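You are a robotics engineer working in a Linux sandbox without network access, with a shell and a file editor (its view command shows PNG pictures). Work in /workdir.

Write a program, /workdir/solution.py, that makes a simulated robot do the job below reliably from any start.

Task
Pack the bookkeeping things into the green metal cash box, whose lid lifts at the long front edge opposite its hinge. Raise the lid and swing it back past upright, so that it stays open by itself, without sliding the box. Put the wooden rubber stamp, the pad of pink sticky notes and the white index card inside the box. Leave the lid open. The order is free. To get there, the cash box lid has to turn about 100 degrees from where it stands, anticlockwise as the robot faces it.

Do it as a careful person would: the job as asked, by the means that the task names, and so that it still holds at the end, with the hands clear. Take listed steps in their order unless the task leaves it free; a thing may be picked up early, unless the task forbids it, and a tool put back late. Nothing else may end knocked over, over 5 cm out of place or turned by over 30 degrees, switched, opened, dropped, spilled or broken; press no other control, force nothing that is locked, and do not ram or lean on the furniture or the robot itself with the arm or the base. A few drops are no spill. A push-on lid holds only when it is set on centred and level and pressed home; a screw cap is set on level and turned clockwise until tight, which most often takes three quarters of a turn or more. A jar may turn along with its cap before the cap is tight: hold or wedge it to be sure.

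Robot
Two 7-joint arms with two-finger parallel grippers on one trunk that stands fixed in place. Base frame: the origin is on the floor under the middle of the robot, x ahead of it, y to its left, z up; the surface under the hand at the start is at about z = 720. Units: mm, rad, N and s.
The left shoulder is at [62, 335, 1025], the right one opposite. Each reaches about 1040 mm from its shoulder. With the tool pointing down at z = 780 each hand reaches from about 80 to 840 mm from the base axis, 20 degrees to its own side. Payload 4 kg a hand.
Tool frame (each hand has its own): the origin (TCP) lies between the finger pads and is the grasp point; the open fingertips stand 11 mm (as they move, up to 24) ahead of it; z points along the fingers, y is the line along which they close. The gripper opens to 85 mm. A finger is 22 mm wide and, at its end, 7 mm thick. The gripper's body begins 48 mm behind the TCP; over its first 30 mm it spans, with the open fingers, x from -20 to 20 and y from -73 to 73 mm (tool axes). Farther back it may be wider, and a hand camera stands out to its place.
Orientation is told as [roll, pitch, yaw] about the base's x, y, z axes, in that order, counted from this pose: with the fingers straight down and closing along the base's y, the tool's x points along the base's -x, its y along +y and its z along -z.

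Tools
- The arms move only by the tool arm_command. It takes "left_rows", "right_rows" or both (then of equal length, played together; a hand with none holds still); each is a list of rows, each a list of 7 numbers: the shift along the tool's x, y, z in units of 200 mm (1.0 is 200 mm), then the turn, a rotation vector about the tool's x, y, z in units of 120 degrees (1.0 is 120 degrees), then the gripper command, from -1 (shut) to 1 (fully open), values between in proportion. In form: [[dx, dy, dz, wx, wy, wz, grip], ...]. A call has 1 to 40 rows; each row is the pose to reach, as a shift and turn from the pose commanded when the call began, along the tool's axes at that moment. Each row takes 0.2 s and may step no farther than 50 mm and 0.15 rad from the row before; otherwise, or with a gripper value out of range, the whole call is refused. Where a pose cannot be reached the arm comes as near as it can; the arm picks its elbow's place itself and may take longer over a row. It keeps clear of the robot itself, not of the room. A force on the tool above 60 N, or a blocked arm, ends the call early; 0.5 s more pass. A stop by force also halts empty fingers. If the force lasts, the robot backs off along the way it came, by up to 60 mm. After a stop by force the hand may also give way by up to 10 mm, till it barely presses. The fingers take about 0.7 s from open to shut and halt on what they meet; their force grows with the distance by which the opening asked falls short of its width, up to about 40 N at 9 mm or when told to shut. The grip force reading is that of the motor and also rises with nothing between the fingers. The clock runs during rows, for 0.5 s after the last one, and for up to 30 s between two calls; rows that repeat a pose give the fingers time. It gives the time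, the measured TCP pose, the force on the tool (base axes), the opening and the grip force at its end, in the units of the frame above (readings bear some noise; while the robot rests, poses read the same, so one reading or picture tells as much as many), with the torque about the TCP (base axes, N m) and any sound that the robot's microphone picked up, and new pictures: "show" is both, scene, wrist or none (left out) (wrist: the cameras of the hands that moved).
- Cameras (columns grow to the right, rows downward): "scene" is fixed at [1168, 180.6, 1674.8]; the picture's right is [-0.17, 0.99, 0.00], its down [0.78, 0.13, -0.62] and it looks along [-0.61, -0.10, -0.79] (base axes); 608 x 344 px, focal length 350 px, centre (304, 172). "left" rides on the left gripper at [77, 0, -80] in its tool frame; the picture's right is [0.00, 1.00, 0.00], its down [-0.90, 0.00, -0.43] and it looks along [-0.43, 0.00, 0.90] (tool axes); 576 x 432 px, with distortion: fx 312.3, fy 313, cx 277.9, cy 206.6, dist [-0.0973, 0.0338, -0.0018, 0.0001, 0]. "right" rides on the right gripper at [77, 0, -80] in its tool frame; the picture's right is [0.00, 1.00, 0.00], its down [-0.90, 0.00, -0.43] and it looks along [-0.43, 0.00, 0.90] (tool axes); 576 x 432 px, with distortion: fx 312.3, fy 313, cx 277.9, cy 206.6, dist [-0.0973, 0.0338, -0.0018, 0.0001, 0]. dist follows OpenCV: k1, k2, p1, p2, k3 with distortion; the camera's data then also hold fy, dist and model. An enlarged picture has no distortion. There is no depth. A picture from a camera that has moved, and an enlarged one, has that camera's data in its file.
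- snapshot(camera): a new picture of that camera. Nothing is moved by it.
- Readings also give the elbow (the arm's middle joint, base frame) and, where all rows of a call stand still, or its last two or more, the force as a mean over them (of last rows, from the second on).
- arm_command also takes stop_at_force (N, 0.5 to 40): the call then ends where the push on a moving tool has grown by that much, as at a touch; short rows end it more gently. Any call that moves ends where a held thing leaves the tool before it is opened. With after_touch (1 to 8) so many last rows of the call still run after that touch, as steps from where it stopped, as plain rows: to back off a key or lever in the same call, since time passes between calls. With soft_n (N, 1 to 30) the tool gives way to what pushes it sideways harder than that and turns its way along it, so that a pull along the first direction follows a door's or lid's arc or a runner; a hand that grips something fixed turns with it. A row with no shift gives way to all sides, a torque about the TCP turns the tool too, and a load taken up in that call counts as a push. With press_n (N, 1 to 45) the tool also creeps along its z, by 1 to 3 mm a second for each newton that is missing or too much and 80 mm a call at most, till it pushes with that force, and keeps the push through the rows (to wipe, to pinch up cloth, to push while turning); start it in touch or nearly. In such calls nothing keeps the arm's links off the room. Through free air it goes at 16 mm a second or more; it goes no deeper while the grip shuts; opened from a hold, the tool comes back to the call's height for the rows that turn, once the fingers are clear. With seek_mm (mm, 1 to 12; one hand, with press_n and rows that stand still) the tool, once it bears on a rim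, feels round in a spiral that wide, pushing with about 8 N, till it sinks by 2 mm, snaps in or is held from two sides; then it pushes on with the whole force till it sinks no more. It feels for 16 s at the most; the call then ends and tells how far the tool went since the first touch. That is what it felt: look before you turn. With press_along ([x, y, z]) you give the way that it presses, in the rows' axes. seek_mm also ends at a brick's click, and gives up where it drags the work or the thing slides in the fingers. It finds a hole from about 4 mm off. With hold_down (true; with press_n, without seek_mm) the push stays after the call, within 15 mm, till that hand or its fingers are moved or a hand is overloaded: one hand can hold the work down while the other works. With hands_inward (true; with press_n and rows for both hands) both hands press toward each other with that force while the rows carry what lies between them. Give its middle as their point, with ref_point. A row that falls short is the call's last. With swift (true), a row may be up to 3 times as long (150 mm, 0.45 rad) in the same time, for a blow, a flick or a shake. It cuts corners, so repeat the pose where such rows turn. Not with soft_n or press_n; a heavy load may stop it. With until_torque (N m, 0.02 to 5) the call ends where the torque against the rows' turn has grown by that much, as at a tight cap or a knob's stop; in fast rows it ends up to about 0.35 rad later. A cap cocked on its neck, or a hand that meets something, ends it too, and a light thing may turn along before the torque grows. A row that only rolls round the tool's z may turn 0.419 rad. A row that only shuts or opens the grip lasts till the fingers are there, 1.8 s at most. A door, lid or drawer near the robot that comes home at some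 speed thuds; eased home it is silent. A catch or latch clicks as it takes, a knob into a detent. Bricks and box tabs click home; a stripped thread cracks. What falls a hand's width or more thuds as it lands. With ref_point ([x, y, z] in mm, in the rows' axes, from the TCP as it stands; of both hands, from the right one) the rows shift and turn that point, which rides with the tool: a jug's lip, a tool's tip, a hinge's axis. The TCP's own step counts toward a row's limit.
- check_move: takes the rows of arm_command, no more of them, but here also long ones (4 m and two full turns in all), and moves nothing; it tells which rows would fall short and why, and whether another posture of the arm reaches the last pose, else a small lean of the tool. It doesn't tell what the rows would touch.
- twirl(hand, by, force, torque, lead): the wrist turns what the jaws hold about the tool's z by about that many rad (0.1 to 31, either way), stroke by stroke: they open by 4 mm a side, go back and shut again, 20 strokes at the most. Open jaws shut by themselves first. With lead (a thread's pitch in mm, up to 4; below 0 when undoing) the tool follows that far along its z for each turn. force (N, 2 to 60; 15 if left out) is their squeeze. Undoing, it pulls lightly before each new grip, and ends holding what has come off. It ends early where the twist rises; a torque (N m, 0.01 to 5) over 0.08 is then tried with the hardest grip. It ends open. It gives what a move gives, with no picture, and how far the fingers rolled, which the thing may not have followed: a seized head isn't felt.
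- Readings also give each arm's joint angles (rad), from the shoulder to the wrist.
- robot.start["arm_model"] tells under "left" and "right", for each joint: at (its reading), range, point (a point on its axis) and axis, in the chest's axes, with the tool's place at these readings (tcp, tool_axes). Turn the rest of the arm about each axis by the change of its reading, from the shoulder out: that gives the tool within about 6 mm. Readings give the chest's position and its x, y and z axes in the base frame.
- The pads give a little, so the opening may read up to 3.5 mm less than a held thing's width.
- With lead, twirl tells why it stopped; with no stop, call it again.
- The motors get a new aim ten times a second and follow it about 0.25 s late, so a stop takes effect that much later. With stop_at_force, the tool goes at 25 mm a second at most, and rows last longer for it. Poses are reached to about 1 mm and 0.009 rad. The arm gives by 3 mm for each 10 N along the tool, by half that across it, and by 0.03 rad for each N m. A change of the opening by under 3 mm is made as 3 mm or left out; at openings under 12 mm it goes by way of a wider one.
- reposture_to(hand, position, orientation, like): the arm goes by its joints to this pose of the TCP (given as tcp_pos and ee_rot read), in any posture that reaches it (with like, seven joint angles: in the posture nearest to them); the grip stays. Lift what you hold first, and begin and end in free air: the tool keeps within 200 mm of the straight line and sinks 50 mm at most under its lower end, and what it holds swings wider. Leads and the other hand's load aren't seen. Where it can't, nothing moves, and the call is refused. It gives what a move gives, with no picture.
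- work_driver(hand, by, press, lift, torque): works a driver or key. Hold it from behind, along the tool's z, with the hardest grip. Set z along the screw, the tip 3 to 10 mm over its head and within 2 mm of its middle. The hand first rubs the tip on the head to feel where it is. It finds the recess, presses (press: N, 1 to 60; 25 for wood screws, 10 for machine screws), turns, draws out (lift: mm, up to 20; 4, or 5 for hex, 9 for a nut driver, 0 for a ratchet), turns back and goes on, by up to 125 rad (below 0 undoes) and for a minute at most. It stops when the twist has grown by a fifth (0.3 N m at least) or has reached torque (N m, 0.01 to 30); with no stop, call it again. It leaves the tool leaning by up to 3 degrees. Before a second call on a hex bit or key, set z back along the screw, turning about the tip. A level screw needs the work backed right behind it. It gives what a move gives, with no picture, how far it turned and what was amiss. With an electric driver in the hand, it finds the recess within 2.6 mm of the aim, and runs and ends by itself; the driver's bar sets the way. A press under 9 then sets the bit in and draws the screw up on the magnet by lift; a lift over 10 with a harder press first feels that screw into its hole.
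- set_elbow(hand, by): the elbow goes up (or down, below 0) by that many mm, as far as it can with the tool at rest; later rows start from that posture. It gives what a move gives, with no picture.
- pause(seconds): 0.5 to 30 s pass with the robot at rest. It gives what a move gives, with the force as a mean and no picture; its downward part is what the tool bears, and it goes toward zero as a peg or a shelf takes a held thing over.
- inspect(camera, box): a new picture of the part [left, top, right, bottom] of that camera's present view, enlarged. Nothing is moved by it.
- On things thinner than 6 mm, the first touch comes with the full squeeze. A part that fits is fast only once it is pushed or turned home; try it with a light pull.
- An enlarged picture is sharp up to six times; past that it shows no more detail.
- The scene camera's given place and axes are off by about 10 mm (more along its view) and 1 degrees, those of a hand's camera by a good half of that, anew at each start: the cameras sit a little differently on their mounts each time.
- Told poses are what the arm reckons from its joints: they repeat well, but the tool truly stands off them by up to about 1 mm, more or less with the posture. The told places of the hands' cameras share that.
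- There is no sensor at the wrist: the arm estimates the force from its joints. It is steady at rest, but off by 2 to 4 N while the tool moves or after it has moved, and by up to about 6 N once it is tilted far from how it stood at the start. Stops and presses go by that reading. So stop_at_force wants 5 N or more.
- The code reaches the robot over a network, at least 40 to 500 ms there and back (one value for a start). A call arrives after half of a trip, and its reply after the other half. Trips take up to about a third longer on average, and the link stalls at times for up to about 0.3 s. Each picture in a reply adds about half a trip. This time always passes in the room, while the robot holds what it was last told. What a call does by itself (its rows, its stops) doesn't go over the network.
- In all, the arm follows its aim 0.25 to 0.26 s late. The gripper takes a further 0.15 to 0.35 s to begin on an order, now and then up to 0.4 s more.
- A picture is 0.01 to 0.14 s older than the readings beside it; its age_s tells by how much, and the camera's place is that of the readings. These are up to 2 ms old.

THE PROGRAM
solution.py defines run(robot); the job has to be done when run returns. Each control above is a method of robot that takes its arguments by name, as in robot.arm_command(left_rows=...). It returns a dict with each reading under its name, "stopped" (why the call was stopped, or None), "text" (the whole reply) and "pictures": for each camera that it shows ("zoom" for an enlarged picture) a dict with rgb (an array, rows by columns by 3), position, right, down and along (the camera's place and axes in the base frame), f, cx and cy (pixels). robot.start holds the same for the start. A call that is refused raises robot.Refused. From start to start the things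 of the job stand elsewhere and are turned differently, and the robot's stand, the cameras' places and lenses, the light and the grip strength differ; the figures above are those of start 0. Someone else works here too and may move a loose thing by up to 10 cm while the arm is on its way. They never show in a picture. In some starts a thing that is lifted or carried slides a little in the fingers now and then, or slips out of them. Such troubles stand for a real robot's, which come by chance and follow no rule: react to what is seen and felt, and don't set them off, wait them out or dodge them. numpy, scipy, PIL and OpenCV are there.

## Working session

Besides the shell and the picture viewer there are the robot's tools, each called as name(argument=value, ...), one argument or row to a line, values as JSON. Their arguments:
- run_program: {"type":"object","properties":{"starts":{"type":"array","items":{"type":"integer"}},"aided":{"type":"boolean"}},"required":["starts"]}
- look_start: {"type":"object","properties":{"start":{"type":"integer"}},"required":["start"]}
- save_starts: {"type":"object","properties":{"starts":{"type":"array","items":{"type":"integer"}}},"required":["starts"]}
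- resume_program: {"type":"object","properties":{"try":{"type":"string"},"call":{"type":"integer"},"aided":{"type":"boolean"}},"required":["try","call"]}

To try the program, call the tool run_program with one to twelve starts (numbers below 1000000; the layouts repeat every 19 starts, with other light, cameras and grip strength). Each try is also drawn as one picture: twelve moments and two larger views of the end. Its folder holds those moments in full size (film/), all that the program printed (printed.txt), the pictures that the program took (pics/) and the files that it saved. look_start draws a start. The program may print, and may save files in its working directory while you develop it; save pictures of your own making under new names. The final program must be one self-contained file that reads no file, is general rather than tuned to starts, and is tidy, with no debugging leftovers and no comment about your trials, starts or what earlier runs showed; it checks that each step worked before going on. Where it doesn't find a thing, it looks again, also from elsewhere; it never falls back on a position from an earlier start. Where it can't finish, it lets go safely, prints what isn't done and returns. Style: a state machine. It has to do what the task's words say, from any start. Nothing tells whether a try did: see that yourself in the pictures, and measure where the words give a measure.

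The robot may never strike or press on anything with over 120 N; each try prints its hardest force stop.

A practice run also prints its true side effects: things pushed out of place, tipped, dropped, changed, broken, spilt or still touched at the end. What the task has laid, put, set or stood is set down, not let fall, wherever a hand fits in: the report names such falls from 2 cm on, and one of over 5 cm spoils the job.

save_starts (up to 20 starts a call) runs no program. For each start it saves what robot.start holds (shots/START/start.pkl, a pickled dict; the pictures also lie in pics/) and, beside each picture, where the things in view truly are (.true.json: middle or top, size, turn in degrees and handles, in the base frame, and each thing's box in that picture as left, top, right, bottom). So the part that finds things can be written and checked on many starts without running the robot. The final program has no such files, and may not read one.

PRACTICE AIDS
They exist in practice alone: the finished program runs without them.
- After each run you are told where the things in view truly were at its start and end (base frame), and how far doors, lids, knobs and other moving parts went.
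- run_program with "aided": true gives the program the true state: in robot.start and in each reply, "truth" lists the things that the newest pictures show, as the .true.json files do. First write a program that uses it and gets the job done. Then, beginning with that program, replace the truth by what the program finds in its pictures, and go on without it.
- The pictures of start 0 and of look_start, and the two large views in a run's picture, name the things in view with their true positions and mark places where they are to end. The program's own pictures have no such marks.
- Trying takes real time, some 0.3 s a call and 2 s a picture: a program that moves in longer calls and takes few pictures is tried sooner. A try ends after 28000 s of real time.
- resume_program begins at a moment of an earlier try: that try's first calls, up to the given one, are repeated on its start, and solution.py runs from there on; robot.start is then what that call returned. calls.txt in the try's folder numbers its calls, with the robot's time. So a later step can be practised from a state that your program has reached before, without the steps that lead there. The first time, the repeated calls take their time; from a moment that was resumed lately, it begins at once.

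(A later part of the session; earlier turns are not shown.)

```bash
cd /workdir && cat src/p3_arm.py src/p4_plans.py
```

```text
# ---------------------------------------------------------------- moving

WRIST_BACK, WRIST_REACH = 310.0, (270.0, 720.0)
LOWEST_TWIST = {"left": radians(-250), "right": radians(-110)}
TOUCH_FORCE = 7


class Trouble(Exception):
    """A step did not go as planned."""


class Arm:
    """One arm with its gripper and its camera."""

    def __init__(self, robot, side):
        self.robot, self.side, self.reading = robot, side, robot.start
        self.shoulder = np.add(robot.start["chest position"], robot.start["arm_model"][side]["point"][1])
        self.asked_opening = OPEN
        self.mount_error = None

    def read(self, name):
        return self.reading[f"{self.side}_{name}"]

    @property
    def pose(self):
        return Pose(self.read("tcp_pos"), Rotation.from_euler("xyz", self.read("ee_rot")).as_matrix() @ FINGERS_DOWN)

    def spare_reach(self, pose):
        distance = np.linalg.norm(pose.backed(WRIST_BACK).place - self.shoulder)
        return min(distance - WRIST_REACH[0], WRIST_REACH[1] - distance)

    def twist(self, pose):
        return swing_and_twist(pose.axes, LOWEST_TWIST[self.side])[1]

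    def blend(self, start, goal, share):
        """A pose between two others, with the wrist turned the way round that it can go."""
        swings, twists = zip(*(swing_and_twist(pose.axes, LOWEST_TWIST[self.side]) for pose in (start, goal)))
        place, swing, twist = (a + (b - a) * share for a, b in ((start.place, goal.place), swings, twists))
        return Pose(place, turned(swing) @ attitude(twist))

    def line(self, start, goal, step=40.0):
        quarters = [self.blend(start, goal, share) for share in np.linspace(0, 1, 5)]
        turn = sum(map(angle_between, quarters, quarters[1:]))
        count = int(max(np.linalg.norm(goal.place - start.place) / step, turn / 0.12)) + 1
        return [self.blend(start, goal, k / count) for k in range(1, count + 1)]

    def row(self, pose, opening):
        move = self.pose.inverse() * pose
        return np.r_[move.place / 200, turn_of(move.axes) / radians(120), 2 * opening / OPEN - 1].tolist()

    def reaches(self, poses):
        """Whether the robot expects the arm to get through poses from its present posture."""
        rows = np.array([self.row(pose, OPEN) for pose in poses[::-1][::len(poses) // 40 + 1][::-1]])
        for before, turn in zip(rows[:, 3:6], rows[1:, 3:6]):
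            past_half_a_turn = np.linalg.norm(turn - before) > 1.5
            turn -= 3 * unit(turn) if past_half_a_turn else 0
        return "would fall short" not in self.robot.check_move(**{f"{self.side}_rows": rows.tolist()})["text"]

    def play(self, poses, openings=None, **options):
        """Runs through poses, a row each. Gives the reason if the arm stopped on the way."""
        waiting = list(zip(poses, itertools.repeat(self.asked_opening) if openings is None else openings))
        while waiting:
            rows = []
            for pose, opening in waiting[:40]:
                if rows and angle_between(self.pose, pose) > 2.6:
                    break
                rows.append(self.row(pose, opening))
                self.asked_opening = opening
            self.reading = self.robot.arm_command(**{f"{self.side}_rows": rows}, **options)
            if self.reading["stopped"]:
                return self.reading["stopped"]
            waiting = waiting[len(rows):]
        return None

    def miss(self, goal):
        return max(np.linalg.norm(goal.place - self.pose.place), 150 * angle_between(self.pose, goal))

    def follow(self, poses, openings=None):
        """Moves through free air and makes sure of arriving."""
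        stopped = self.play(poses, openings)
        if not stopped and 1.5 < self.miss(poses[-1]) < 25:
            stopped = self.play(self.line(self.pose, poses[-1]))
        if stopped:
            raise Trouble(f"the {self.side} arm stopped: {stopped}")
        if self.miss(poses[-1]) > 5:
            raise Trouble(f"the {self.side} arm fell short")

    def go(self, goal, step=40.0):
        self.follow(self.line(self.pose, goal, step))

    def feel(self, goal, step=4.0):
        """Creeps toward a pose. Tells whether something stopped the hand."""
        return bool(self.play(self.line(self.pose, goal, step), stop_at_force=TOUCH_FORCE))

    def open_to(self, opening):
        self.play([self.pose] * 3, [opening] * 3)

    def reposture(self, goal, posture):
        orientation = Rotation.from_matrix(goal.axes @ FINGERS_DOWN).as_euler("xyz")
        self.reading = self.robot.reposture_to(hand=self.side, position=goal.place.tolist(),
                                               orientation=orientation.tolist(), like=list(posture))

    def unflip_shoulder(self):
        """Of the two shoulder postures that give a pose, takes the one with room to swing toward the box."""
        first, second, third, *others = self.read("joint angles")
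        if abs(first) > np.pi / 2:
            self.reposture(self.pose, [wrapped(first + np.pi), -second, wrapped(third + np.pi), *others])

    def look(self):
        """A view from the hand. Until it has worked, the camera is first trued up on the open fingers."""
        picture = self.robot.snapshot(camera=self.side)["pictures"][self.side]
        opening = self.read("opening")
        if self.mount_error is None and opening > OPEN - 1:
            self.mount_error = fit_mount(picture, opening)
        return View(picture, np.zeros(6) if self.mount_error is None else self.mount_error, opening)


# ---------------------------------------------------------------- keeping clear

WALL_BLOCKS = [corners((side * 76, side * 84), (-125, 125), (0, BOX_RIM)) for side in (-1, 1)] \
    + [corners((-84, 84), (side * 117, side * 125), (0, BOX_RIM)) for side in (-1, 1)]
LID_BLOCKS = [corners((-91, 84), (-125, 125), (54, 83)), corners((-6, 6), (-52, 52), (83, 100))]
LID_STAYS = radians(92)
# A way's margins: to what stands on the table, over the table, within the reach, and inside the table's edge.
WANTED_MARGINS, LEAST_MARGINS, MARGIN_COSTS = (13, 8, 0, 60), (4, 3, -15, 10), (40, 100, 40, 8)


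def ranked(options):
    """Those of (cost, choice) that are possible, the cheapest first."""
    return sorted((option for option in options if option[0] < np.inf), key=lambda option: option[0])


def hand_balls(opening):
    """The hand and its wrist as balls in the tool frame: rows of x, y, z and radius."""
    tip, half = fingertip(opening), opening / 2
    finger = [(x, half + 3.5, tip - back, 4) for x in (-7, 0, 7) for back in (4, 12)] \
        + [(x, half + 7, tip - back, 7) for x in (-5, 5) for back in (21, 32)] \
        + [(0, half + 16, tip - 52, 17), (0, half / 2 + 35, tip - 72, 19), (0, 54, -88, 20)]
    body = [(0, 0, -90, 40), (-33, 0, -100, 22), (82, 0, -90, 33), (55, 25, -190, 28), (55, -25, -190, 28)] \
        + [(0, 0, z, 47) for z in range(-130, -320, -45)]
    return np.vstack([finger, np.multiply(finger, (1, -1, 1, 1)), body])


def thing_balls(name, pose):
    """Points all over a thing at a pose, as balls without a size."""
    points = np.vstack([corners(*(np.linspace(low, high, 2 + int((high - low) / 12))
                                  for low, high in zip(part.min(0), part.max(0)))) for part in SHAPES[name]])
    return np.c_[pose.out(points), np.zeros(len(points))]


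def middle_of(name, pose):
    points = np.vstack(SHAPES[name])
    return pose.out((points.min(0) + points.max(0)) / 2)


@dataclass
class Scene:
    """What has been seen of the box, the table's edge and the things."""
    box: Pose = None
    lid_angle: float = 0.0
    edge: Pose = None
    things: dict = field(default_factory=dict)

    def without(self, name):
        return replace(self, things={other: pose for other, pose in self.things.items() if other != name})

    def in_box(self, point):
        return self.lid_angle > LID_STAYS and bool((np.abs(self.box.into(point)[:2]) < BOX_HALF - 12).all())

    def ground(self, point):
        """The height at which things rest at a place."""
        return TABLE + BOX_FLOOR * self.in_box(point)

    def holds(self, name):
        """Whether a thing was last seen in the box."""
        return name in self.things and self.in_box(middle_of(name, self.things[name]))

    def room(self, balls, poses=(Pose((0, 0, 0), np.eye(3)),)):
        """The least gap between balls, carried through poses, and whatever stands on the table."""
        blocks = [(pose, part) for name, pose in self.things.items() if name != CARD for part in SHAPES[name]]
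        if self.box is not None:
            blocks += [(self.box, part) for part in WALL_BLOCKS]
            blocks += [(lid_pose(self.box, self.lid_angle), part) for part in LID_BLOCKS]
        centres = np.stack([pose.out(balls[:, :3]) for pose in poses])
        least = np.inf
        for pose, part in blocks:
            local = pose.into(centres)
            gaps = np.maximum(part.min(0) - local, local - part.max(0))
            distances = np.linalg.norm(np.maximum(gaps, 0), axis=-1) + np.minimum(gaps.max(-1), 0)
            least = min(least, (distances - balls[:, 3]).min())
        return least

    def inside_edge(self, points):
        return -self.edge.into(points)[..., 0]

    def ways(self, start, goal):
        """(cost, places, shares of the hand's turn) between two places: straight, round the lid's left end, higher.

        The hand turns all along the way, or at one of its corners.
        """
        yield 0, [start, goal], [0, 1]
        bends = [[]]
        if self.box is not None:
            for aside, behind in itertools.product((195, 215, 240, 270), (215, 270)):
                front, back = self.box.out([(20, aside, 0), (behind, aside, 0)])
                bends += [[back], [back, front], [front, back]]
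            bends += [[self.box.out((x, y, 0))] for x in (-30, 20) for y in (140, 195, 240)]
        for lift, spots in itertools.product(range(0, 330, 20), bends):
            places = [at_height(place, max(start[2], goal[2]) + lift) for place in (start, *spots, goal)]
            covered = np.r_[0, np.cumsum(np.linalg.norm(np.diff(places, axis=0), axis=1) + 1)]
            cost = covered[-1] - np.linalg.norm(level(goal - start)) + 5 * lift
            yield cost, [start, *places, goal], [0, *covered / covered[-1], 1]
            for corner in range(1, len(places) + 1):
                yield (cost + 40, [start, *places[:corner], *places[corner - 1:], goal],
                       [0] * (corner + 1) + [1] * (len(places) - corner + 2))

    def free_ways(self, arm, goal, balls, load):
        """Row poses of the ways to a goal that are free, within reach, and keep a load over the table.

        The cheapest comes first. No margin is asked for that the two ends do not have.
        """
        def margins(poses):
            lowest = min((pose.out(balls[:, :3])[:, 2] - balls[:, 3]).min() for pose in poses)
            inside = 100 if load is None else self.inside_edge(np.array([pose.out(load) for pose in poses])).min()
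            return np.array([self.room(balls, poses), lowest - TABLE, min(map(arm.spare_reach, poses)), inside])

        start, waiting = arm.pose, []
        wanted, least = np.minimum([WANTED_MARGINS, LEAST_MARGINS], margins([start, goal]) - 3)
        axes_at = cache(lambda share: arm.blend(start, goal, share).axes)
        for cost, places, shares in sorted(self.ways(start.place, goal.place), key=lambda way: way[0]):
            chain = [Pose(place, axes_at(share)) for place, share in zip(places, shares)]
            if (margins(chain) >= least).all():
                poses = [pose for leg in zip(chain, chain[1:]) for pose in arm.line(*leg, 30)]
                found = margins(poses)
                if (found >= least).all():
                    waiting = ranked([*waiting, (cost + np.maximum(wanted - found, 0) @ MARGIN_COSTS, poses)])
            while waiting and waiting[0][0] <= cost:
                yield waiting.pop(0)[1]
        yield from (poses for _, poses in waiting)

    def route(self, arm, goal, balls, load=None):
        """A free way that the arm can follow. The load is a point in the tool frame."""
        for poses in itertools.islice(self.free_ways(arm, goal, balls, load), 0, 300, 15):
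            if arm.reaches(poses):
                return poses
        raise Trouble(f"there is no free way for the {arm.side} hand")
# ---------------------------------------------------------------- planning

CLOSE_LOOK, WIDE_LOOK = 130.0, 260.0
GRIP_WIDTH = {PAD: 2 * PAD_HALF, STAMP: 2 * KNOB_RADIUS, CARD: 2.0}
WIDE_OPENING = {PAD: OPEN, STAMP: 60.0, CARD: 70.0}
SLOTS = {PAD: (20, 30), STAMP: (-45, 75)}
OVER_TABLE, OVER_FLOOR, OVER_RIM = 16.0, 27.0, 67.0
DRAG_OPENING, PINCH_OPENING = 16.0, 30.0
CARD_INSIDE_EDGE, PINCH_RUN = 12.0, 80.0
CARRY_TILT = radians(62)


def strain(arm, scene, balls, poses):
    """What it costs that poses come near to things or to the end of the reach; infinite if too near."""
    reach = min(map(arm.spare_reach, poses))
    room = scene.room(balls, poses) if reach > 0 else 0
    return max(0, 18 - room) * 1.5 + max(0, 15 - reach) / 2 if room > 3 else np.inf


def twisting(arm, pose):
    """What it costs to twist an upright left hand to a pose; infinite beyond the wrist's range."""
    twist = arm.twist(pose)
    within = radians(-150) < twist - bearing(pose.backed(WRIST_BACK).place - arm.shoulder) < radians(100)
    return 1.5 * abs(twist - arm.twist(arm.pose)) if within else np.inf


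def cheapest(options, what, allowed=lambda choice: True):
    for _, choice in ranked(options):
        if allowed(choice):
            return choice
    raise Trouble(f"there is no room to {what}")


def viewpoints(arm, scene, spot, distance, fruitless):
    """Poses from which the left hand's camera sees a spot, best turned away from those that showed nothing."""
    away = bearing(spot - arm.shoulder)
    camera = CAMERA_MOUNT.place
    sight = [(*(camera + ((0, 0, distance) - camera) * share), 8) for share in np.linspace(0.2, 0.65, 7)]
    balls = np.vstack([hand_balls(OPEN), sight])
    for twist, lean in itertools.product(radians(np.arange(-135, 91, 45)), radians([0, 12, 24, 36])):
        pose = Pose(spot, attitude(away + twist, lean, away)).backed(distance)
        slant = 1 + (pose.axes @ CAMERA_MOUNT.axes)[2, 2]
        repeats = sum(angle_between(pose, other) < 1 for other in fruitless)
        yield strain(arm, scene, balls, [pose]) + twisting(arm, pose) + 30 * slant + 15 * repeats, pose


def grasps(arm, scene, name):
    """Poses in which the left hand closes on the pad's sides or on the stamp's knob."""
    thing, others = scene.things[name], scene.without(name)
    tip = fingertip(GRIP_WIDTH[name])
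    if name == PAD:
        point, twists = thing.place, yaw_of(thing) + radians(np.arange(0, 360, 90))
    elif thing.axes[2, 2] > 0.9:
        point, twists = thing.out((0, 0, KNOB_HEIGHT)), radians(np.arange(0, 360, 22.5))
    else:
        point, twists = thing.out((0, 0, KNOB_HEIGHT - 6)), bearing(thing.axes[:, 2]) + radians([0, 180])
    for twist, lean in itertools.product(twists, radians([0, -12, 12, -24, 24, -36, 36])):
        pose = Pose(point, attitude(twist, lean, twist)).backed(tip - 8 if name == PAD else 6)
        lowest = pose.out([(-11, 0, tip), (11, 0, tip)])[:, 2].min()
        pose = pose.shifted(UP * max(0, TABLE + 1.2 - lowest))
        way_in = [pose.backed(distance) for distance in (0, 30, 60, 90)]
        yield strain(arm, others, hand_balls(WIDE_OPENING[name]), way_in) + twisting(arm, pose) + 30 * abs(lean), pose


def best_set_down(arm, scene, name, grip, spots, limit=np.inf):
    """(cost, pose) in which the left hand sets a thing down as it rested before, at one of (cost, spot, yaws)."""
    rested, others = scene.things[name], scene.without(name)
    balls = np.vstack([hand_balls(WIDE_OPENING[name]), thing_balls(name, grip)])
    best = (np.inf, None)
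    for cost, spot, yaws in sorted(spots, key=lambda option: option[0]):
        if cost >= min(limit, best[0]):
            break
        for yaw in yaws:
            thing = Pose((0, 0, 0), yawed(yaw - yaw_of(rested)) @ rested.axes)
            place = spot - level(middle_of(name, thing)) + UP * (rested.place[2] - TABLE)
            pose = thing.shifted(place) * grip.inverse()
            total = cost + twisting(arm, pose)
            if total < best[0]:
                total += strain(arm, others, balls, [pose.shifted(UP * z) for z in (0, 22, 45, OVER_RIM)])
                best = min(best, (total, pose), key=lambda option: option[0])
    return best


def best_grasp(arm, scene, name, spots):
    """The grasp that costs least together with setting the thing down; or None."""
    least, choice = np.inf, None
    for cost, pose in ranked(grasps(arm, scene, name)):
        if cost < least - 2:
            cost += best_set_down(arm, scene, name, pose.inverse() * scene.things[name], spots, least - cost)[0]
            if cost < least:
                least, choice = cost, pose
    return choice


def porches(arm, scene, name, grip, hover):
    """Low poses beside the box's left end, from which a thing rises to cross the rim to a pose over the box."""
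    balls = np.vstack([hand_balls(GRIP_WIDTH[name]), thing_balls(name, grip)])
    axes = hover.axes
    if name == CARD:
        axes = turned(scene.box.axes[:, 0] * (CARRY_TILT - np.arcsin(-axes[2, 2]))) @ axes
    height = OVER_TABLE - (thing_balls(name, grip)[:, :3] @ axes[2]).min()
    for x, y in itertools.product((0, 20, 40), range(160, 260, 10)):
        pose = Pose(scene.box.out((x, y, height)), axes)
        yield strain(arm, scene.without(name), balls, [pose, pose.shifted(OVER_RIM * UP)]) + y / 5 + x / 20, pose


def box_spots(scene, name):
    """Places on the box's floor, best near a thing's slot and off the card."""
    yaws = yaw_of(scene.box) + radians(np.arange(0, 360, 90))
    for x, y in itertools.product(range(-50, 51, 10), range(-80, 101, 10)):
        spot = scene.box.out((x, y, BOX_FLOOR))
        on_card = scene.holds(CARD) and (np.abs(scene.things[CARD].into(spot)[:2]) < CARD_HALF + 32).all()
        yield np.hypot(*np.subtract((x, y), SLOTS[name])) / 4 + 25 * on_card, spot, yaws


def parking_spots(scene, view):
    """Bare places on the table that the lid leaves free, best off the ways of the card and to the box."""
    opened = replace(scene, lid_angle=LID_OPEN)
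    for x, y in itertools.product(range(-20, 400, 20), range(0, 300, 20)):
        spot = scene.box.out((x, y, 0))
        space = min(opened.room(np.array([[*spot + z * UP, 0] for z in (30, 200)])), scene.inside_edge(spot) + 10)
        if space > 75 and is_bare(view, spot, 52):
            from_card = scene.box.into(scene.things[CARD].place)[:2] - (x, y) if CARD in scene.things else (np.inf, 0)
            near_card = max(0, 170 - np.hypot(from_card[0], max(0, from_card[1])))
            yield max(0, 110 - space) / 3 + y / 40 + near_card / 3, spot, radians(np.arange(0, 360, 45))


def hinders_lid(arm, scene, name):
    """Whether the open lid would touch a thing or be in the way of taking it."""
    if name not in scene.things:
        return False
    opened = replace(scene, lid_angle=LID_OPEN)
    now, then = (min(cost for cost, _ in grasps(arm, case, name)) for case in (scene, opened))
    return then > now + 8 or replace(opened, things={}).room(thing_balls(name, scene.things[name])) < 12


def lid_hand(box, angle, radius, height, pitch, opening, lean):
    """The right hand with its lower fingertip at a radius and a height in the lid's own frame."""
    lid = lid_pose(box, angle)
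    axes = lid.axes @ turned([0, pitch, 0]) @ np.array([[0, 0, 1], [1, 0, 0], [0, 1, 0]]) @ turned([0, lean, 0])
    return Pose(lid.out(HINGE + (-radius, 0, height)) - axes @ (0, -opening / 2, fingertip(opening)), axes)


def lid_stroke(box, radius):
    """Poses and openings that lift the tab on the lower finger, then lead the lid between both fingers."""
    for degrees in range(0, 100, 3):
        opening = np.interp(degrees, (50, 65, 85), (70, 56, 42))
        yield lid_hand(box, radians(degrees), np.interp(degrees, (42, 63), (radius, 147)),
                       np.interp(degrees, (0, 42, 63, 80, 100), (0, -1, -12, -4, 0)),
                       radians(np.interp(degrees, (0, 30, 60, 100), (15, 25, 25, -12))),
                       opening, radians(np.interp(degrees, (50, 100), (12, 0)))), opening
    for opening in np.linspace(42, 80, 10):
        yield lid_hand(box, radians(99), 147, 0, radians(-12), opening, 0), opening


def strokes(arm, scene, point, shift, twist):
    """Pairs of poses between which the fingertips, resting on a point, draw it by a shift."""
    for lean in radians([8, 16, 24, 32, 40, -20, -30]):
        axes = attitude(twist, lean, twist)
        start = Pose(point - axes @ (-11 * np.sign(lean), 0, fingertip(DRAG_OPENING)), axes)
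        poses = [start.shifted(shift * share + UP * z) for share in np.linspace(0, 1, 5) for z in (0, 60)]
        yield strain(arm, scene, hand_balls(DRAG_OPENING), poses) + 10 * abs(lean), (start, poses[-2])


def pad_strokes(arm, scene):
    """Strokes that draw a hemmed-in pad to a place where the open fingers fit round it."""
    pad, others = scene.things[PAD], scene.without(PAD)
    balls, ends = thing_balls(PAD, pad.shifted(4 * UP)), []
    for angle, length in itertools.product(radians(np.arange(0, 360, 22.5)), (25, 50, 75, 100)):
        shift = length * heading(yaw_of(scene.box) + angle)
        *on_the_way, at_end = (others.room(balls + (*shift * share, 0)) for share in np.linspace(0, 1, 6))
        if min(on_the_way) > min(5, on_the_way[0] - 1) and at_end > 10 and scene.inside_edge(pad.place + shift) > 60:
            moved = replace(scene, things={**scene.things, PAD: pad.shifted(shift)})
            ends.append((min(cost for cost, _ in grasps(arm, moved, PAD)) + length / 10, shift))
    for (cost, shift), twist in itertools.product(ranked(ends)[:5], radians(np.arange(0, 360, 45))):
        for effort, stroke in strokes(arm, others, pad.place + 22 * unit(shift) + PAD_HEIGHT * UP, shift, twist):
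            yield cost + effort + twisting(arm, stroke[0]), stroke


def card_strokes(arm, scene, longest):
    """Strokes that draw the card toward the table's edge."""
    card, outward = scene.things[CARD].place, scene.edge.axes[:, 0]
    length = np.clip(scene.inside_edge(card) - CARD_INSIDE_EDGE, 0, longest)
    return strokes(arm, scene, card - 18 * outward + 1.5 * UP, outward * length, bearing(card - arm.shoulder))


def hinders_card(arm, scene, name):
    """Whether a thing on the table stands in the way of the card or of the hand that draws it."""
    if name not in scene.things or scene.holds(name):
        return False
    card, only = scene.things[CARD], Scene(things={name: scene.things[name]})
    runs = np.linspace(0, scene.inside_edge(card.place), 12)
    way = [Pose(scene.edge.axes[:, 0] * run + 4 * UP, np.eye(3)) for run in runs]
    with_it, clear = (min(cost for cost, _ in card_strokes(arm, case, np.inf)) for case in (scene, scene.without(name)))
    return only.room(thing_balls(CARD, card), way) < 8 or with_it > clear + 12


def pinches_at(arm, scene, slant):
    """Level poses, at a slant to the table's edge, in which the fingers close on the overhanging card's faces."""
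    card, edge, tip = scene.things[CARD], scene.edge, fingertip(0)
    face = corners(np.linspace(-10, 10, 6), (0,), tip - np.linspace(1.5, 31.5, 11))
    toward = yaw_of(edge) + np.pi + slant
    for offset in range(-50, 51, 4):
        tips = edge.out((9 + 11 * abs(np.sin(slant)), edge.into(card.place)[1] + offset, 2))
        pose = Pose(tips, attitude(toward - np.pi / 2, np.pi / 2, toward)).backed(tip)
        covered = (np.abs(card.into(pose.out(face))[:, :2]) < CARD_HALF - 1).all(1).mean()
        from_trunk = np.linalg.norm(level(pose.backed(PINCH_RUN + WRIST_BACK).place - arm.shoulder))
        reach = min(arm.spare_reach(pose), arm.spare_reach(pose.backed(PINCH_RUN)), from_trunk - 170)
        if covered > 0.25 and reach > 0:
            yield 40 * max(0, 0.7 - covered) + abs(pose.into(card.place)[0]) / 5 + max(0, 80 - reach) / 10, pose


def card_pinches(arm, scene):
    """The best pinch at each slant, at a cost that includes laying the card down."""
    for slant in radians(np.arange(-45, 36, 5)):
        for cost, pose in ranked(pinches_at(arm, scene, slant))[:1]:
            for later, _ in ranked(card_lay_downs(arm, scene, pose.inverse() * scene.things[CARD]))[:1]:
                yield cost + later / 2 + 6 * abs(slant), pose


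def card_lay_downs(arm, scene, grip):
    """Poses and openings that stand the card's far edge on the box's floor and let its near edge down."""
    box, tip = scene.box, fingertip(0)
    holding = np.vstack([hand_balls(0), thing_balls(CARD, grip)])
    card = grip.out(SHAPES[CARD][0])
    square = wrapped(np.arctan2(grip.axes[0, 0], grip.axes[2, 0]), np.pi / 2)
    for swing, x, tilt in itertools.product([square, *radians([0, 10, 20, 30])], (-10, 0, 10, 20), radians([38, 44, 50])):
        toward = yaw_of(box) - np.pi / 2 + swing
        level_axes, axes = (attitude(toward - np.pi / 2, np.pi / 2 - angle, toward) for angle in (0, tilt))
        spread = card @ level_axes.T @ box.axes
        flat = Pose(box.out((x - spread[:, 0].mean(), -105 - spread[:, 1].min(), BOX_FLOOR + 3 - spread[:, 2].mean())),
                    level_axes)
        far_corner = card[card[:, 2].argmax()]
        touch = Pose(flat.out(far_corner) - axes @ far_corner, axes)
        cost = strain(arm, scene, holding, [touch.shifted(UP * z) for z in (0, 30, OVER_RIM)])
        cost += 15 * abs(swing) + 15 * abs(swing - square) + 15 * tilt + abs(x) / 10
        for rest in (14, 24) if cost < np.inf else ():
            last = at_height(flat.out((0, 0, card[:, 2].min() - 10)), TABLE + BOX_FLOOR + rest)
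            openings = np.linspace(0, WIDE_OPENING[CARD], 13)
            steps = [(Pose(tips - axes @ (0, -np.sign(axes[2, 1]) * opening / 2, fingertip(opening)), axes), opening)
                     for tips, opening in zip(np.linspace(touch.out((0, 0, tip)), last, 13), openings)]
            yield cost + rest / 2 + max(strain(arm, scene, hand_balls(opening), [pose])
                                        for pose, opening in steps[3::3]), steps
```

```bash
cd /workdir && cat src/p1_base.py; cat lg.py sm.py
```

```text
"""Opens the green cash box and packs the index card, the sticky notes and the stamp into it.

The right hand lifts the lid by its tab and then watches the box; the left hand packs.
Lengths are in mm, angles in rad, places in the base frame unless said otherwise.
"""
import itertools
from collections import Counter
from dataclasses import dataclass, field, replace
from functools import cache, cached_property

import cv2
import numpy as np
from numpy import radians
from scipy.ndimage import map_coordinates
from scipy.spatial.transform import Rotation

TABLE = 720.0
UP = np.array([0.0, 0.0, 1.0])
FINGERS_DOWN = np.diag([-1.0, 1.0, -1.0])
OPEN = 85.0
CARD, PAD, STAMP = "index card", "sticky notes", "rubber stamp"


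# ---------------------------------------------------------------- geometry

def unit(vector):
    return np.asarray(vector, float) / np.linalg.norm(vector)


def level(vector):
    return np.asarray(vector, float) * (1, 1, 0)


def at_height(point, z):
    return np.array([point[0], point[1], z], float)


def heading(angle):
    return np.array([np.cos(angle), np.sin(angle), 0.0])


def bearing(vector):
    return np.arctan2(vector[1], vector[0])


def yaw_of(pose):
    return bearing(pose.axes[:, 0])


def wrapped(angle, period=2 * np.pi):
    return (angle + period / 2) % period - period / 2


def turned(rotation_vector):
    return Rotation.from_rotvec(rotation_vector).as_matrix()


def turn_of(matrix):
    return Rotation.from_matrix(matrix).as_rotvec()


def yawed(angle):
    c, s = np.cos(angle), np.sin(angle)
    return np.array([[c, -s, 0], [s, c, 0], [0, 0, 1.0]])


class Pose:
    """A place and a set of axes (the columns of a rotation matrix)."""

    def __init__(self, place, axes):
        self.place = np.asarray(place, float)
        self.axes = axes

    def __mul__(self, other):
        return Pose(self.out(other.place), self.axes @ other.axes)

    def inverse(self):
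        return Pose(-self.place @ self.axes, self.axes.T)

    def out(self, points):
        return np.asarray(points, float) @ self.axes.T + self.place

    def into(self, points):
        return (points - self.place) @ self.axes

    def shifted(self, shift):
        return Pose(self.place + shift, self.axes)

    def backed(self, distance):
        return self.shifted(-self.axes[:, 2] * distance)


def angle_between(first, second):
    return np.linalg.norm(turn_of(first.axes.T @ second.axes))


def attitude(twist, lean=0.0, toward=0.0):
    """Tool axes: camera side at the bearing twist, then fingers tipped by lean to a bearing."""
    return turned(np.cross(heading(toward), UP) * lean) @ yawed(twist + np.pi) @ FINGERS_DOWN


def swing_and_twist(axes, lowest_twist):
    normal = np.cross(-UP, axes[:, 2])
    size = np.linalg.norm(normal)
    swing = normal / max(size, 1e-9) * np.arctan2(size, -axes[2, 2])
    twist = bearing(turned(-swing) @ axes[:, 0])
    return swing, (twist - lowest_twist) % (2 * np.pi) + lowest_twist


def corners(xs, ys, zs):
    return np.array(list(itertools.product(xs, ys, zs)), float)


def ring(half_x, half_y, radius, z, steps=4):
    """Points round a level rectangle with rounded corners."""
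    points = []
    for quarter, (sx, sy) in enumerate([(1, 1), (-1, 1), (-1, -1), (1, -1)]):
        middle = np.array([sx * (half_x - radius), sy * (half_y - radius), z])
        points += [middle + radius * heading((quarter + k / steps) * np.pi / 2) for k in range(steps + 1)]
    return np.array(points)


def discs(profile):
    return np.array([radius * heading(k * np.pi / 10) + z * UP for radius, z in profile for k in range(20)])


# ---------------------------------------------------------------- shapes

# Each shape is a list of convex parts; its origin is the middle of its underside.
CARD_HALF = np.array([63.5, 38.0])
PAD_HALF, PAD_HEIGHT = 38.0, 10.0
KNOB_RADIUS, KNOB_HEIGHT = 15.5, 62.0
SHAPES = {
    CARD: [corners((-CARD_HALF[0], CARD_HALF[0]), (-CARD_HALF[1], CARD_HALF[1]), (1.5,))],
    PAD: [corners((-PAD_HALF, PAD_HALF), (-PAD_HALF, PAD_HALF), (0, PAD_HEIGHT))],
    STAMP: [np.vstack([ring(30, 13.5, 2, 4, 1), ring(30, 13.5, 2, 18, 1)]),
            discs([(7, 18), (7, 38)]),
            discs([(7, 36)] + [(KNOB_RADIUS * np.cos(a), KNOB_HEIGHT + KNOB_RADIUS * np.sin(a))
                               for a in radians(np.arange(-30, 90, 18))])],
}
# The stamp stands, lies on a long side of its block, or lies on an end of it.
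RESTS = {
    CARD: [Pose((0, 0, 0), np.eye(3))],
    PAD: [Pose((0, 0, 0), np.eye(3))],
    STAMP: [Pose((0, 0, 0), np.eye(3)),
            Pose((0, 39, 14.5), turned([radians(89), 0, 0])),
            Pose((-39, 0, 33.5), turned([0, radians(108), 0]))],
}

# The box: x runs from its front to its hinge, y along the hinge to the left.
BOX_HALF = np.array([84.0, 125.0])
BOX_FLOOR, BOX_RIM, BOX_WALL = 4.0, 53.0, 3.0
HINGE = np.array([85.6, 0.0, 54.0])
LID_OPEN = radians(105)
BODY_SHAPE = [np.vstack([ring(76.5, 117.5, 8, 0), ring(83.5, 124, 8, BOX_RIM)])]
RIM_SHAPE = ring(*BOX_HALF - 3, 8, BOX_RIM)
LID_SHAPE = [np.vstack([ring(83.5, 124, 7, 54), ring(81, 122, 6, 76), ring(70, 112, 10, 83)]),
             corners((-90.5, -80), (-34, 34), (56, 64))]


def lid_pose(box, angle):
    axes = turned([0, angle, 0])
    return box * Pose(HINGE - axes @ HINGE, axes)


def box_shape(box, lid_angle):
    lid = lid_pose(box, lid_angle)
    return [box.out(part) for part in BODY_SHAPE] + [lid.out(part) for part in LID_SHAPE]


def fingertip(opening):
    """How far the fingertips stand ahead of the TCP; they ride on links 57 mm long."""
    return np.sqrt(57 ** 2 - (opening / 2 - 5) ** 2) - 31


def finger_shape(opening):
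    tip, half = fingertip(opening), opening / 2
    parts = []
    for side in (-1, 1):
        parts.append(corners((-12, 12), (side * (half - 1), side * (half + 14)), (tip + 1, tip - 40)))
        parts.append(np.vstack([corners((-20, 20), (side * (half - 2), side * (half + 33)), (tip - 38,)),
                                corners((-20, 20), (0, side * 75), (-68,))]))
    return parts


import sys,re
run,s=sys.argv[1:3]; a=int(sys.argv[3]) if len(sys.argv)>3 else 0; b=int(sys.argv[4]) if len(sys.argv)>4 else 99999
mode=sys.argv[5] if len(sys.argv)>5 else ''
n=0; last={}; lastS={}
for l in open(f'/workdir/runs/{run}_start{s}/log.txt'):
    l=re.sub(r'array\((\[.*?\])\)',r'\1',l.rstrip()); l=re.sub(r'\s+',' ',l).replace('[ ','[').replace(', ',',').replace(' ,',',').replace('.0,',',').replace('.0]',']').replace('. ',' ').replace('.,',',')
    for x,y in(('cash box l','lid'),('rubber stamp','stamp'),('rubber sta','stamp'),('sticky notes','pad'),('sticky not','pad'),('index card','card'),('cash box','box'),("'",''),('; the commanded pose is now the measured one','')): l=l.replace(x,y)
    m=re.match(r' #(\d+) (\w+)',l)
    if m:
        n=int(m[1])
        if m[2]=='snap':
            items=re.findall(r'\((\w+),(.*?)\)',l); l=l[:l.index('[')] if '[' in l else l
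            for k,v in items:
                if last.get(k)!=v: l+=f' T:{k} {v}'; last[k]=v
        else:
            if 'q' not in mode: l=re.sub(r' q \[.*?\]','',l)
            l=re.sub(r' t [\d.]+','',l)
            if 's' in mode and 'stop' not in l: continue
    if l.startswith('STATE') and 'v' not in mode: l=l.split('|')[0]
    if a<=n<=b: print(l[:240])
import sys,glob,re
for run in sys.argv[1].split(','):
  for d in sorted(glob.glob(f'/workdir/runs/{run}_start*'),key=lambda d:int(d.split('start')[1])):
    L=open(d+'/log.txt').read().split('\n'); print('==',d.split('/')[-1],L[-2][:150]); n=0;st=''
    for l in L:
        m=re.match(r'  #(\d+)',l)
        if m: n=int(m[1])
        if l.startswith('STATE'): st=' '.join(l.split('|')[0].split()[1:3])
        if l.startswith(('TROUBLE','FAULT')) or re.search(r'see_\w+ .*(\[\]|None)$',l) and 'survey' not in st or 'REFUSED' in l or 'heard' in l or 'check stop' in l or re.search('(track_held_card|fit_mount) +None',l) or ('carry' in l and len(sys.argv)>2): print('  ',n,st,'|',re.sub(r'\s+',' ',l)[:130] if 'heard' not in l else 'heard'+l.split('heard')[1][:30])
```

```bash
cd /workdir && python3 sm.py 029 c | cut -c1-200 | awk '!(/no free way/ && c++>3)'; ls runs/029_start44; cat runs/029_start44/printed.txt
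```

```text
== 029_start43 END cpu 143.104164266 {'box': 1, 'survey': 1, ('park', 'sticky notes'): 2, 'lid': 2, 'recover': 41, 'sticky notes': 2, 'index card': 1, 'rubber stamp'
   61 set_down sticky |  carry sticky notes len 124 z 22.0 22.0 21.0 inside 175.0 twist [-3. -0.] cpu 0.0
   70 check sticky |  see_solid sticky notes []
   70 check sticky |  see_colour_in_box sticky notes None
   74 check sticky |  see_solid sticky notes []
   74 check sticky |  see_colour_in_box sticky notes None
   81 check sticky |  see_solid sticky notes []
   81 check sticky |  see_colour_in_box sticky notes None
   84 check sticky |  see_solid sticky notes []
   84 check sticky |  see_colour_in_box sticky notes None
   98 open_lid sticky | TROUBLE open_lid the box has moved
   132 grasp sticky | TROUBLE grasp the left arm stopped: stopped in row 3 (left hand): the held thing left the tool; the commanded pose is now the meas
   150 set_down sticky |  carry sticky notes len 441 z 21.0 21.0 21.0 inside 52.0 twist [ 0. -135.] cpu 1.1
   153 set_down sticky |  carry sticky notes len 287 z 21.0 76.0 36.0 inside 82.0 twist [-135. -135.] cpu 0.4
   187 lay_card index |  carry index card len 561 z 60.0 104.0 80.0 inside 71.0 twist [-139. -116.] cpu 0.0
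   191 lay_card index |  carry index card len 305 z 80.0 131.0 131.0 inside 107.0 twist [-116. -115.] cpu 0.1
   220 set_down rubber |  carry rubber stamp len 339 z 56.0 56.0 53.0 inside 37.0 twist [ -67. -137.] cpu 0.1
   228 set_down rubber |  #228 check stop right hand would fall short: row 12, 13, 14, 15, 16, 17, 18, 19, 20, 21, 22, 23, 24 (row 12: the arm would meet t
   228 set_down rubber | TROUBLE set_down there is no free way for the right hand
   231 recover rubber |  #231 check stop right hand would fall short: row 12, 13, 14, 15, 16, 17, 18, 19, 20, 21, 22, 23, 24 (row 12: the arm would meet t
   231 recover rubber | TROUBLE recover there is no free way for the right hand
   234 recover rubber |  #234 check stop right hand would fall short: row 12, 13, 14, 15, 16, 17, 18, 19, 20, 21, 22, 23, 24 (row 12: the arm would meet t
   234 recover rubber | TROUBLE recover there is no free way for the right hand
   237 recover rubber |  #237 check stop right hand would fall short: row 11, 12, 13, 14, 15, 16, 17, 18, 19, 20, 21, 22, 23, 24 (row 11: the arm would me
   237 recover rubber | TROUBLE recover there is no free way for the right hand
   238 put_back rubber |  carry rubber stamp len 337 z 143.0 143.0 108.0 inside 37.0 twist [-137. -68.] cpu 0.0
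   258 set_down rubber |  #258 check stop right hand would fall short: row 13, 14, 15, 16, 17, 18, 19, 20, 21, 22, 23, 24 (row 13: joint 6 at its end (1 is
   259 put_back rubber |  carry rubber stamp len 51 z 57.0 108.0 108.0 inside 37.0 twist [-45. -45.] cpu 0.0
   279 set_down rubber |  #279 check stop right hand would fall short: row 13, 14, 15, 16, 17, 18, 19, 20, 21, 22, 23, 24 (row 13: joint 6 at its end (1 is
   280 put_back rubber |  carry rubber stamp len 51 z 57.0 108.0 108.0 inside 37.0 twist [-45. -45.] cpu 0.0
   301 set_down rubber |  #301 check stop right hand would fall short: row 13, 14, 15, 16, 17, 18, 19, 20, 21, 22, 23, 24 (row 13: joint 6 at its end (1 is
   302 put_back rubber |  carry rubber stamp len 51 z 56.0 108.0 108.0 inside 37.0 twist [-45. -45.] cpu 0.0
   323 set_down rubber |  #323 check stop right hand would fall short: row 13, 14, 15, 16, 17, 18, 19, 20, 21, 22, 23, 24 (row 13: joint 6 at its end (1 is
   324 put_back rubber |  carry rubber stamp len 50 z 57.0 108.0 108.0 inside 37.0 twist [-68. -68.] cpu 0.0
   344 set_down rubber |  #344 check stop right hand would fall short: row 13, 14, 15, 16, 17, 18, 19, 20, 21, 22, 23, 24 (row 13: joint 6 at its end (1 is
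   345 put_back rubber |  carry rubber stamp len 51 z 56.0 108.0 108.0 inside 37.0 twist [-45. -45.] cpu 0.0
   365 set_down rubber |  #365 check stop right hand would fall short: row 13, 14, 15, 16, 17, 18, 19, 20, 21, 22, 23, 24 (row 13: joint 6 at its end (1 is
   366 put_back rubber |  carry rubber stamp len 51 z 57.0 108.0 108.0 inside 38.0 twist [-45. -45.] cpu 0.0
   387 set_down rubber |  #387 check stop right hand would fall short: row 13, 14, 15, 16, 17, 18, 19, 20, 21, 22, 23, 24 (row 13: joint 6 at its end (1 is
   388 put_back rubber |  carry rubber stamp len 51 z 57.0 108.0 108.0 inside 38.0 twist [-68. -68.] cpu 0.0
   401 review rubber |  #401 check stop right hand would fall short: row 13, 14, 15, 16, 17, 18, 19, 20, 21, 22, 23, 24 (row 13: joint 6 at its end (1 is
   403 recover rubber |  #403 check stop right hand would fall short: row 13, 14, 15, 16, 17, 18, 19, 20, 21, 22, 23, 24 (row 13: joint 6 at its end (1 is
   405 recover rubber |  #405 check stop right hand would fall short: row 13, 14, 15, 16, 17, 18, 19, 20, 21, 22, 23, 24 (row 13: joint 6 at its end (1 is
   407 recover rubber |  #407 check stop right hand would fall short: row 13, 14, 15, 16, 17, 18, 19, 20, 21, 22, 23, 24 (row 13: joint 6 at its end (1 is
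   409 recover rubber |  #409 check stop right hand would fall short: row 13, 14, 15, 16, 17, 18, 19, 20, 21, 22, 23, 24 (row 13: joint 6 at its end (1 is
   411 recover rubber |  #411 check stop right hand would fall short: row 13, 14, 15, 16, 17, 18, 19, 20, 21, 22, 23, 24 (row 13: joint 6 at its end (1 is
   413 recover rubber |  #413 check stop right hand would fall short: row 13, 14, 15, 16, 17, 18, 19, 20, 21, 22, 23, 24 (row 13: joint 6 at its end (1 is
   415 recover rubber |  #415 check stop right hand would fall short: row 13, 14, 15, 16, 17, 18, 19, 20, 21, 22, 23, 24 (row 13: joint 6 at its end (1 is
   417 recover rubber |  #417 check stop right hand would fall short: row 13, 14, 15, 16, 17, 18, 19, 20, 21, 22, 23, 24 (row 13: joint 6 at its end (1 is
   419 recover rubber |  #419 check stop right hand would fall short: row 13, 14, 15, 16, 17, 18, 19, 20, 21, 22, 23, 24 (row 13: joint 6 at its end (1 is
   421 recover rubber |  #421 check stop right hand would fall short: row 13, 14, 15, 16, 17, 18, 19, 20, 21, 22, 23, 24 (row 13: joint 6 at its end (1 is
   423 recover rubber |  #423 check stop right hand would fall short: row 13, 14, 15, 16, 17, 18, 19, 20, 21, 22, 23, 24 (row 13: joint 6 at its end (1 is
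   425 recover rubber |  #425 check stop right hand would fall short: row 13, 14, 15, 16, 17, 18, 19, 20, 21, 22, 23, 24 (row 13: joint 6 at its end (1 is
   427 recover rubber |  #427 check stop right hand would fall short: row 13, 14, 15, 16, 17, 18, 19, 20, 21, 22, 23, 24 (row 13: joint 6 at its end (1 is
   429 recover rubber |  #429 check stop right hand would fall short: row 13, 14, 15, 16, 17, 18, 19, 20, 21, 22, 23, 24 (row 13: joint 6 at its end (1 is
   431 recover rubber |  #431 check stop right hand would fall short: row 13, 14, 15, 16, 17, 18, 19, 20, 21, 22, 23, 24 (row 13: joint 6 at its end (1 is
   433 recover rubber |  #433 check stop right hand would fall short: row 13, 14, 15, 16, 17, 18, 19, 20, 21, 22, 23, 24 (row 13: joint 6 at its end (1 is
   435 recover rubber |  #435 check stop right hand would fall short: row 13, 14, 15, 16, 17, 18, 19, 20, 21, 22, 23, 24 (row 13: joint 6 at its end (1 is
   437 recover rubber |  #437 check stop right hand would fall short: row 13, 14, 15, 16, 17, 18, 19, 20, 21, 22, 23, 24 (row 13: joint 6 at its end (1 is
   439 recover rubber |  #439 check stop right hand would fall short: row 13, 14, 15, 16, 17, 18, 19, 20, 21, 22, 23, 24 (row 13: joint 6 at its end (1 is
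   441 recover rubber |  #441 check stop right hand would fall short: row 13, 14, 15, 16, 17, 18, 19, 20, 21, 22, 23, 24 (row 13: joint 6 at its end (1 is
   443 recover rubber |  #443 check stop right hand would fall short: row 13, 14, 15, 16, 17, 18, 19, 20, 21, 22, 23, 24 (row 13: joint 6 at its end (1 is
   445 recover rubber |  #445 check stop right hand would fall short: row 13, 14, 15, 16, 17, 18, 19, 20, 21, 22, 23, 24 (row 13: joint 6 at its end (1 is
   447 recover rubber |  #447 check stop right hand would fall short: row 13, 14, 15, 16, 17, 18, 19, 20, 21, 22, 23, 24 (row 13: joint 6 at its end (1 is
   449 recover rubber |  #449 check stop right hand would fall short: row 13, 14, 15, 16, 17, 18, 19, 20, 21, 22, 23, 24 (row 13: joint 6 at its end (1 is
   451 recover rubber |  #451 check stop right hand would fall short: row 13, 14, 15, 16, 17, 18, 19, 20, 21, 22, 23, 24 (row 13: joint 6 at its end (1 is
   453 recover rubber |  #453 check stop right hand would fall short: row 13, 14, 15, 16, 17, 18, 19, 20, 21, 22, 23, 24 (row 13: joint 6 at its end (1 is
   455 recover rubber |  #455 check stop right hand would fall short: row 13, 14, 15, 16, 17, 18, 19, 20, 21, 22, 23, 24 (row 13: joint 6 at its end (1 is
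== 029_start44 END cpu 33.429469702 {'box': 1, 'survey': 1, 'lid': 2, 'recover': 3, 'sticky notes': 2, 'index card': 1, 'rubber stamp': 1, ('put', 'rubber stamp'): 1
   25 open_lid sticky | TROUBLE open_lid the box has moved
   70 set_down sticky |  carry sticky notes len 284 z 21.0 21.0 21.0 inside 62.0 twist [ 7. -135.] cpu 0.3
   73 set_down sticky |  carry sticky notes len 267 z 21.0 76.0 36.0 inside 84.0 twist [-135. -135.] cpu 0.4
   75 set_down sticky | TROUBLE set_down the left arm stopped: stopped in row 10 (left hand): the held thing left the tool; the commanded pose is now the 
   109 lay_card index |  carry index card len 538 z 61.0 61.0 59.0 inside 71.0 twist [-125. -135.] cpu 0.0
   112 lay_card index |  carry index card len 318 z 60.0 104.0 104.0 inside 122.0 twist [-135. -135.] cpu 0.2
   142 set_down rubber |  carry rubber stamp len 413 z 56.0 56.0 53.0 inside 57.0 twist [ -45. -110.] cpu 0.5
   153 set_down rubber | TROUBLE set_down the box has moved
   156 set_down rubber |  carry rubber stamp len 33 z 83.0 83.0 53.0 inside 112.0 twist [-110. -110.] cpu 0.0
   159 set_down rubber |  carry rubber stamp len 215 z 52.0 112.0 72.0 inside 112.0 twist [-110. -110.] cpu 0.3
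== 029_start45 END cpu 35.750359529 {'box': 1, 'survey': 1, 'lid': 2, 'recover': 2, 'sticky notes': 2, 'index card': 1, 'rubber stamp': 1, ('put', 'rubber stamp'): 1
   21 open_lid sticky | TROUBLE open_lid the box has moved
   69 set_down sticky |  carry sticky notes len 228 z 22.0 22.0 21.0 inside 74.0 twist [ -23. -135.] cpu 0.2
   72 set_down sticky |  carry sticky notes len 286 z 21.0 76.0 36.0 inside 87.0 twist [-135. -135.] cpu 0.4
   123 lay_card index |  carry index card len 528 z 64.0 74.0 55.0 inside 71.0 twist [-115. -135.] cpu 0.1
   127 lay_card index |  carry index card len 284 z 53.0 101.0 101.0 inside 126.0 twist [-135. -135.] cpu 0.1
   157 set_down rubber |  carry rubber stamp len 475 z 56.0 56.0 53.0 inside 81.0 twist [ -90. -164.] cpu 0.3
   168 set_down rubber | TROUBLE set_down the box has moved
   171 set_down rubber |  carry rubber stamp len 34 z 83.0 83.0 53.0 inside 113.0 twist [-164. -164.] cpu 0.0
   174 set_down rubber |  carry rubber stamp len 217 z 52.0 112.0 72.0 inside 113.0 twist [-164. -164.] cpu 0.3
calls.txt
film
film.png
log.txt
pics
printed.txt
solution.py
v002.pkl
v004.pkl
v007.pkl
v010.pkl
v011.pkl
v014.pkl
v017.pkl
v022.pkl
v025.pkl
v030.pkl
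v034.pkl
v045.pkl
v048.pkl
v058.pkl
v059.pkl
v062.pkl
v065.pkl
v073.pkl
v078.pkl
v081.pkl
v082.pkl
v086.pkl
v089.pkl
v097.pkl
v112.pkl
v115.pkl
v127.pkl
v131.pkl
v134.pkl
v137.pkl
v148.pkl
v151.pkl
v156.pkl
v159.pkl
v168.pkl
v171.pkl
v175.pkl
open_lid: the box has moved
set_down: the left arm stopped: stopped in row 10 (left hand): the held thing left the tool; the commanded pose is now the measured one
set_down: the box has moved
Not done: the sticky notes slipped out and fell into the box instead of being set down
```

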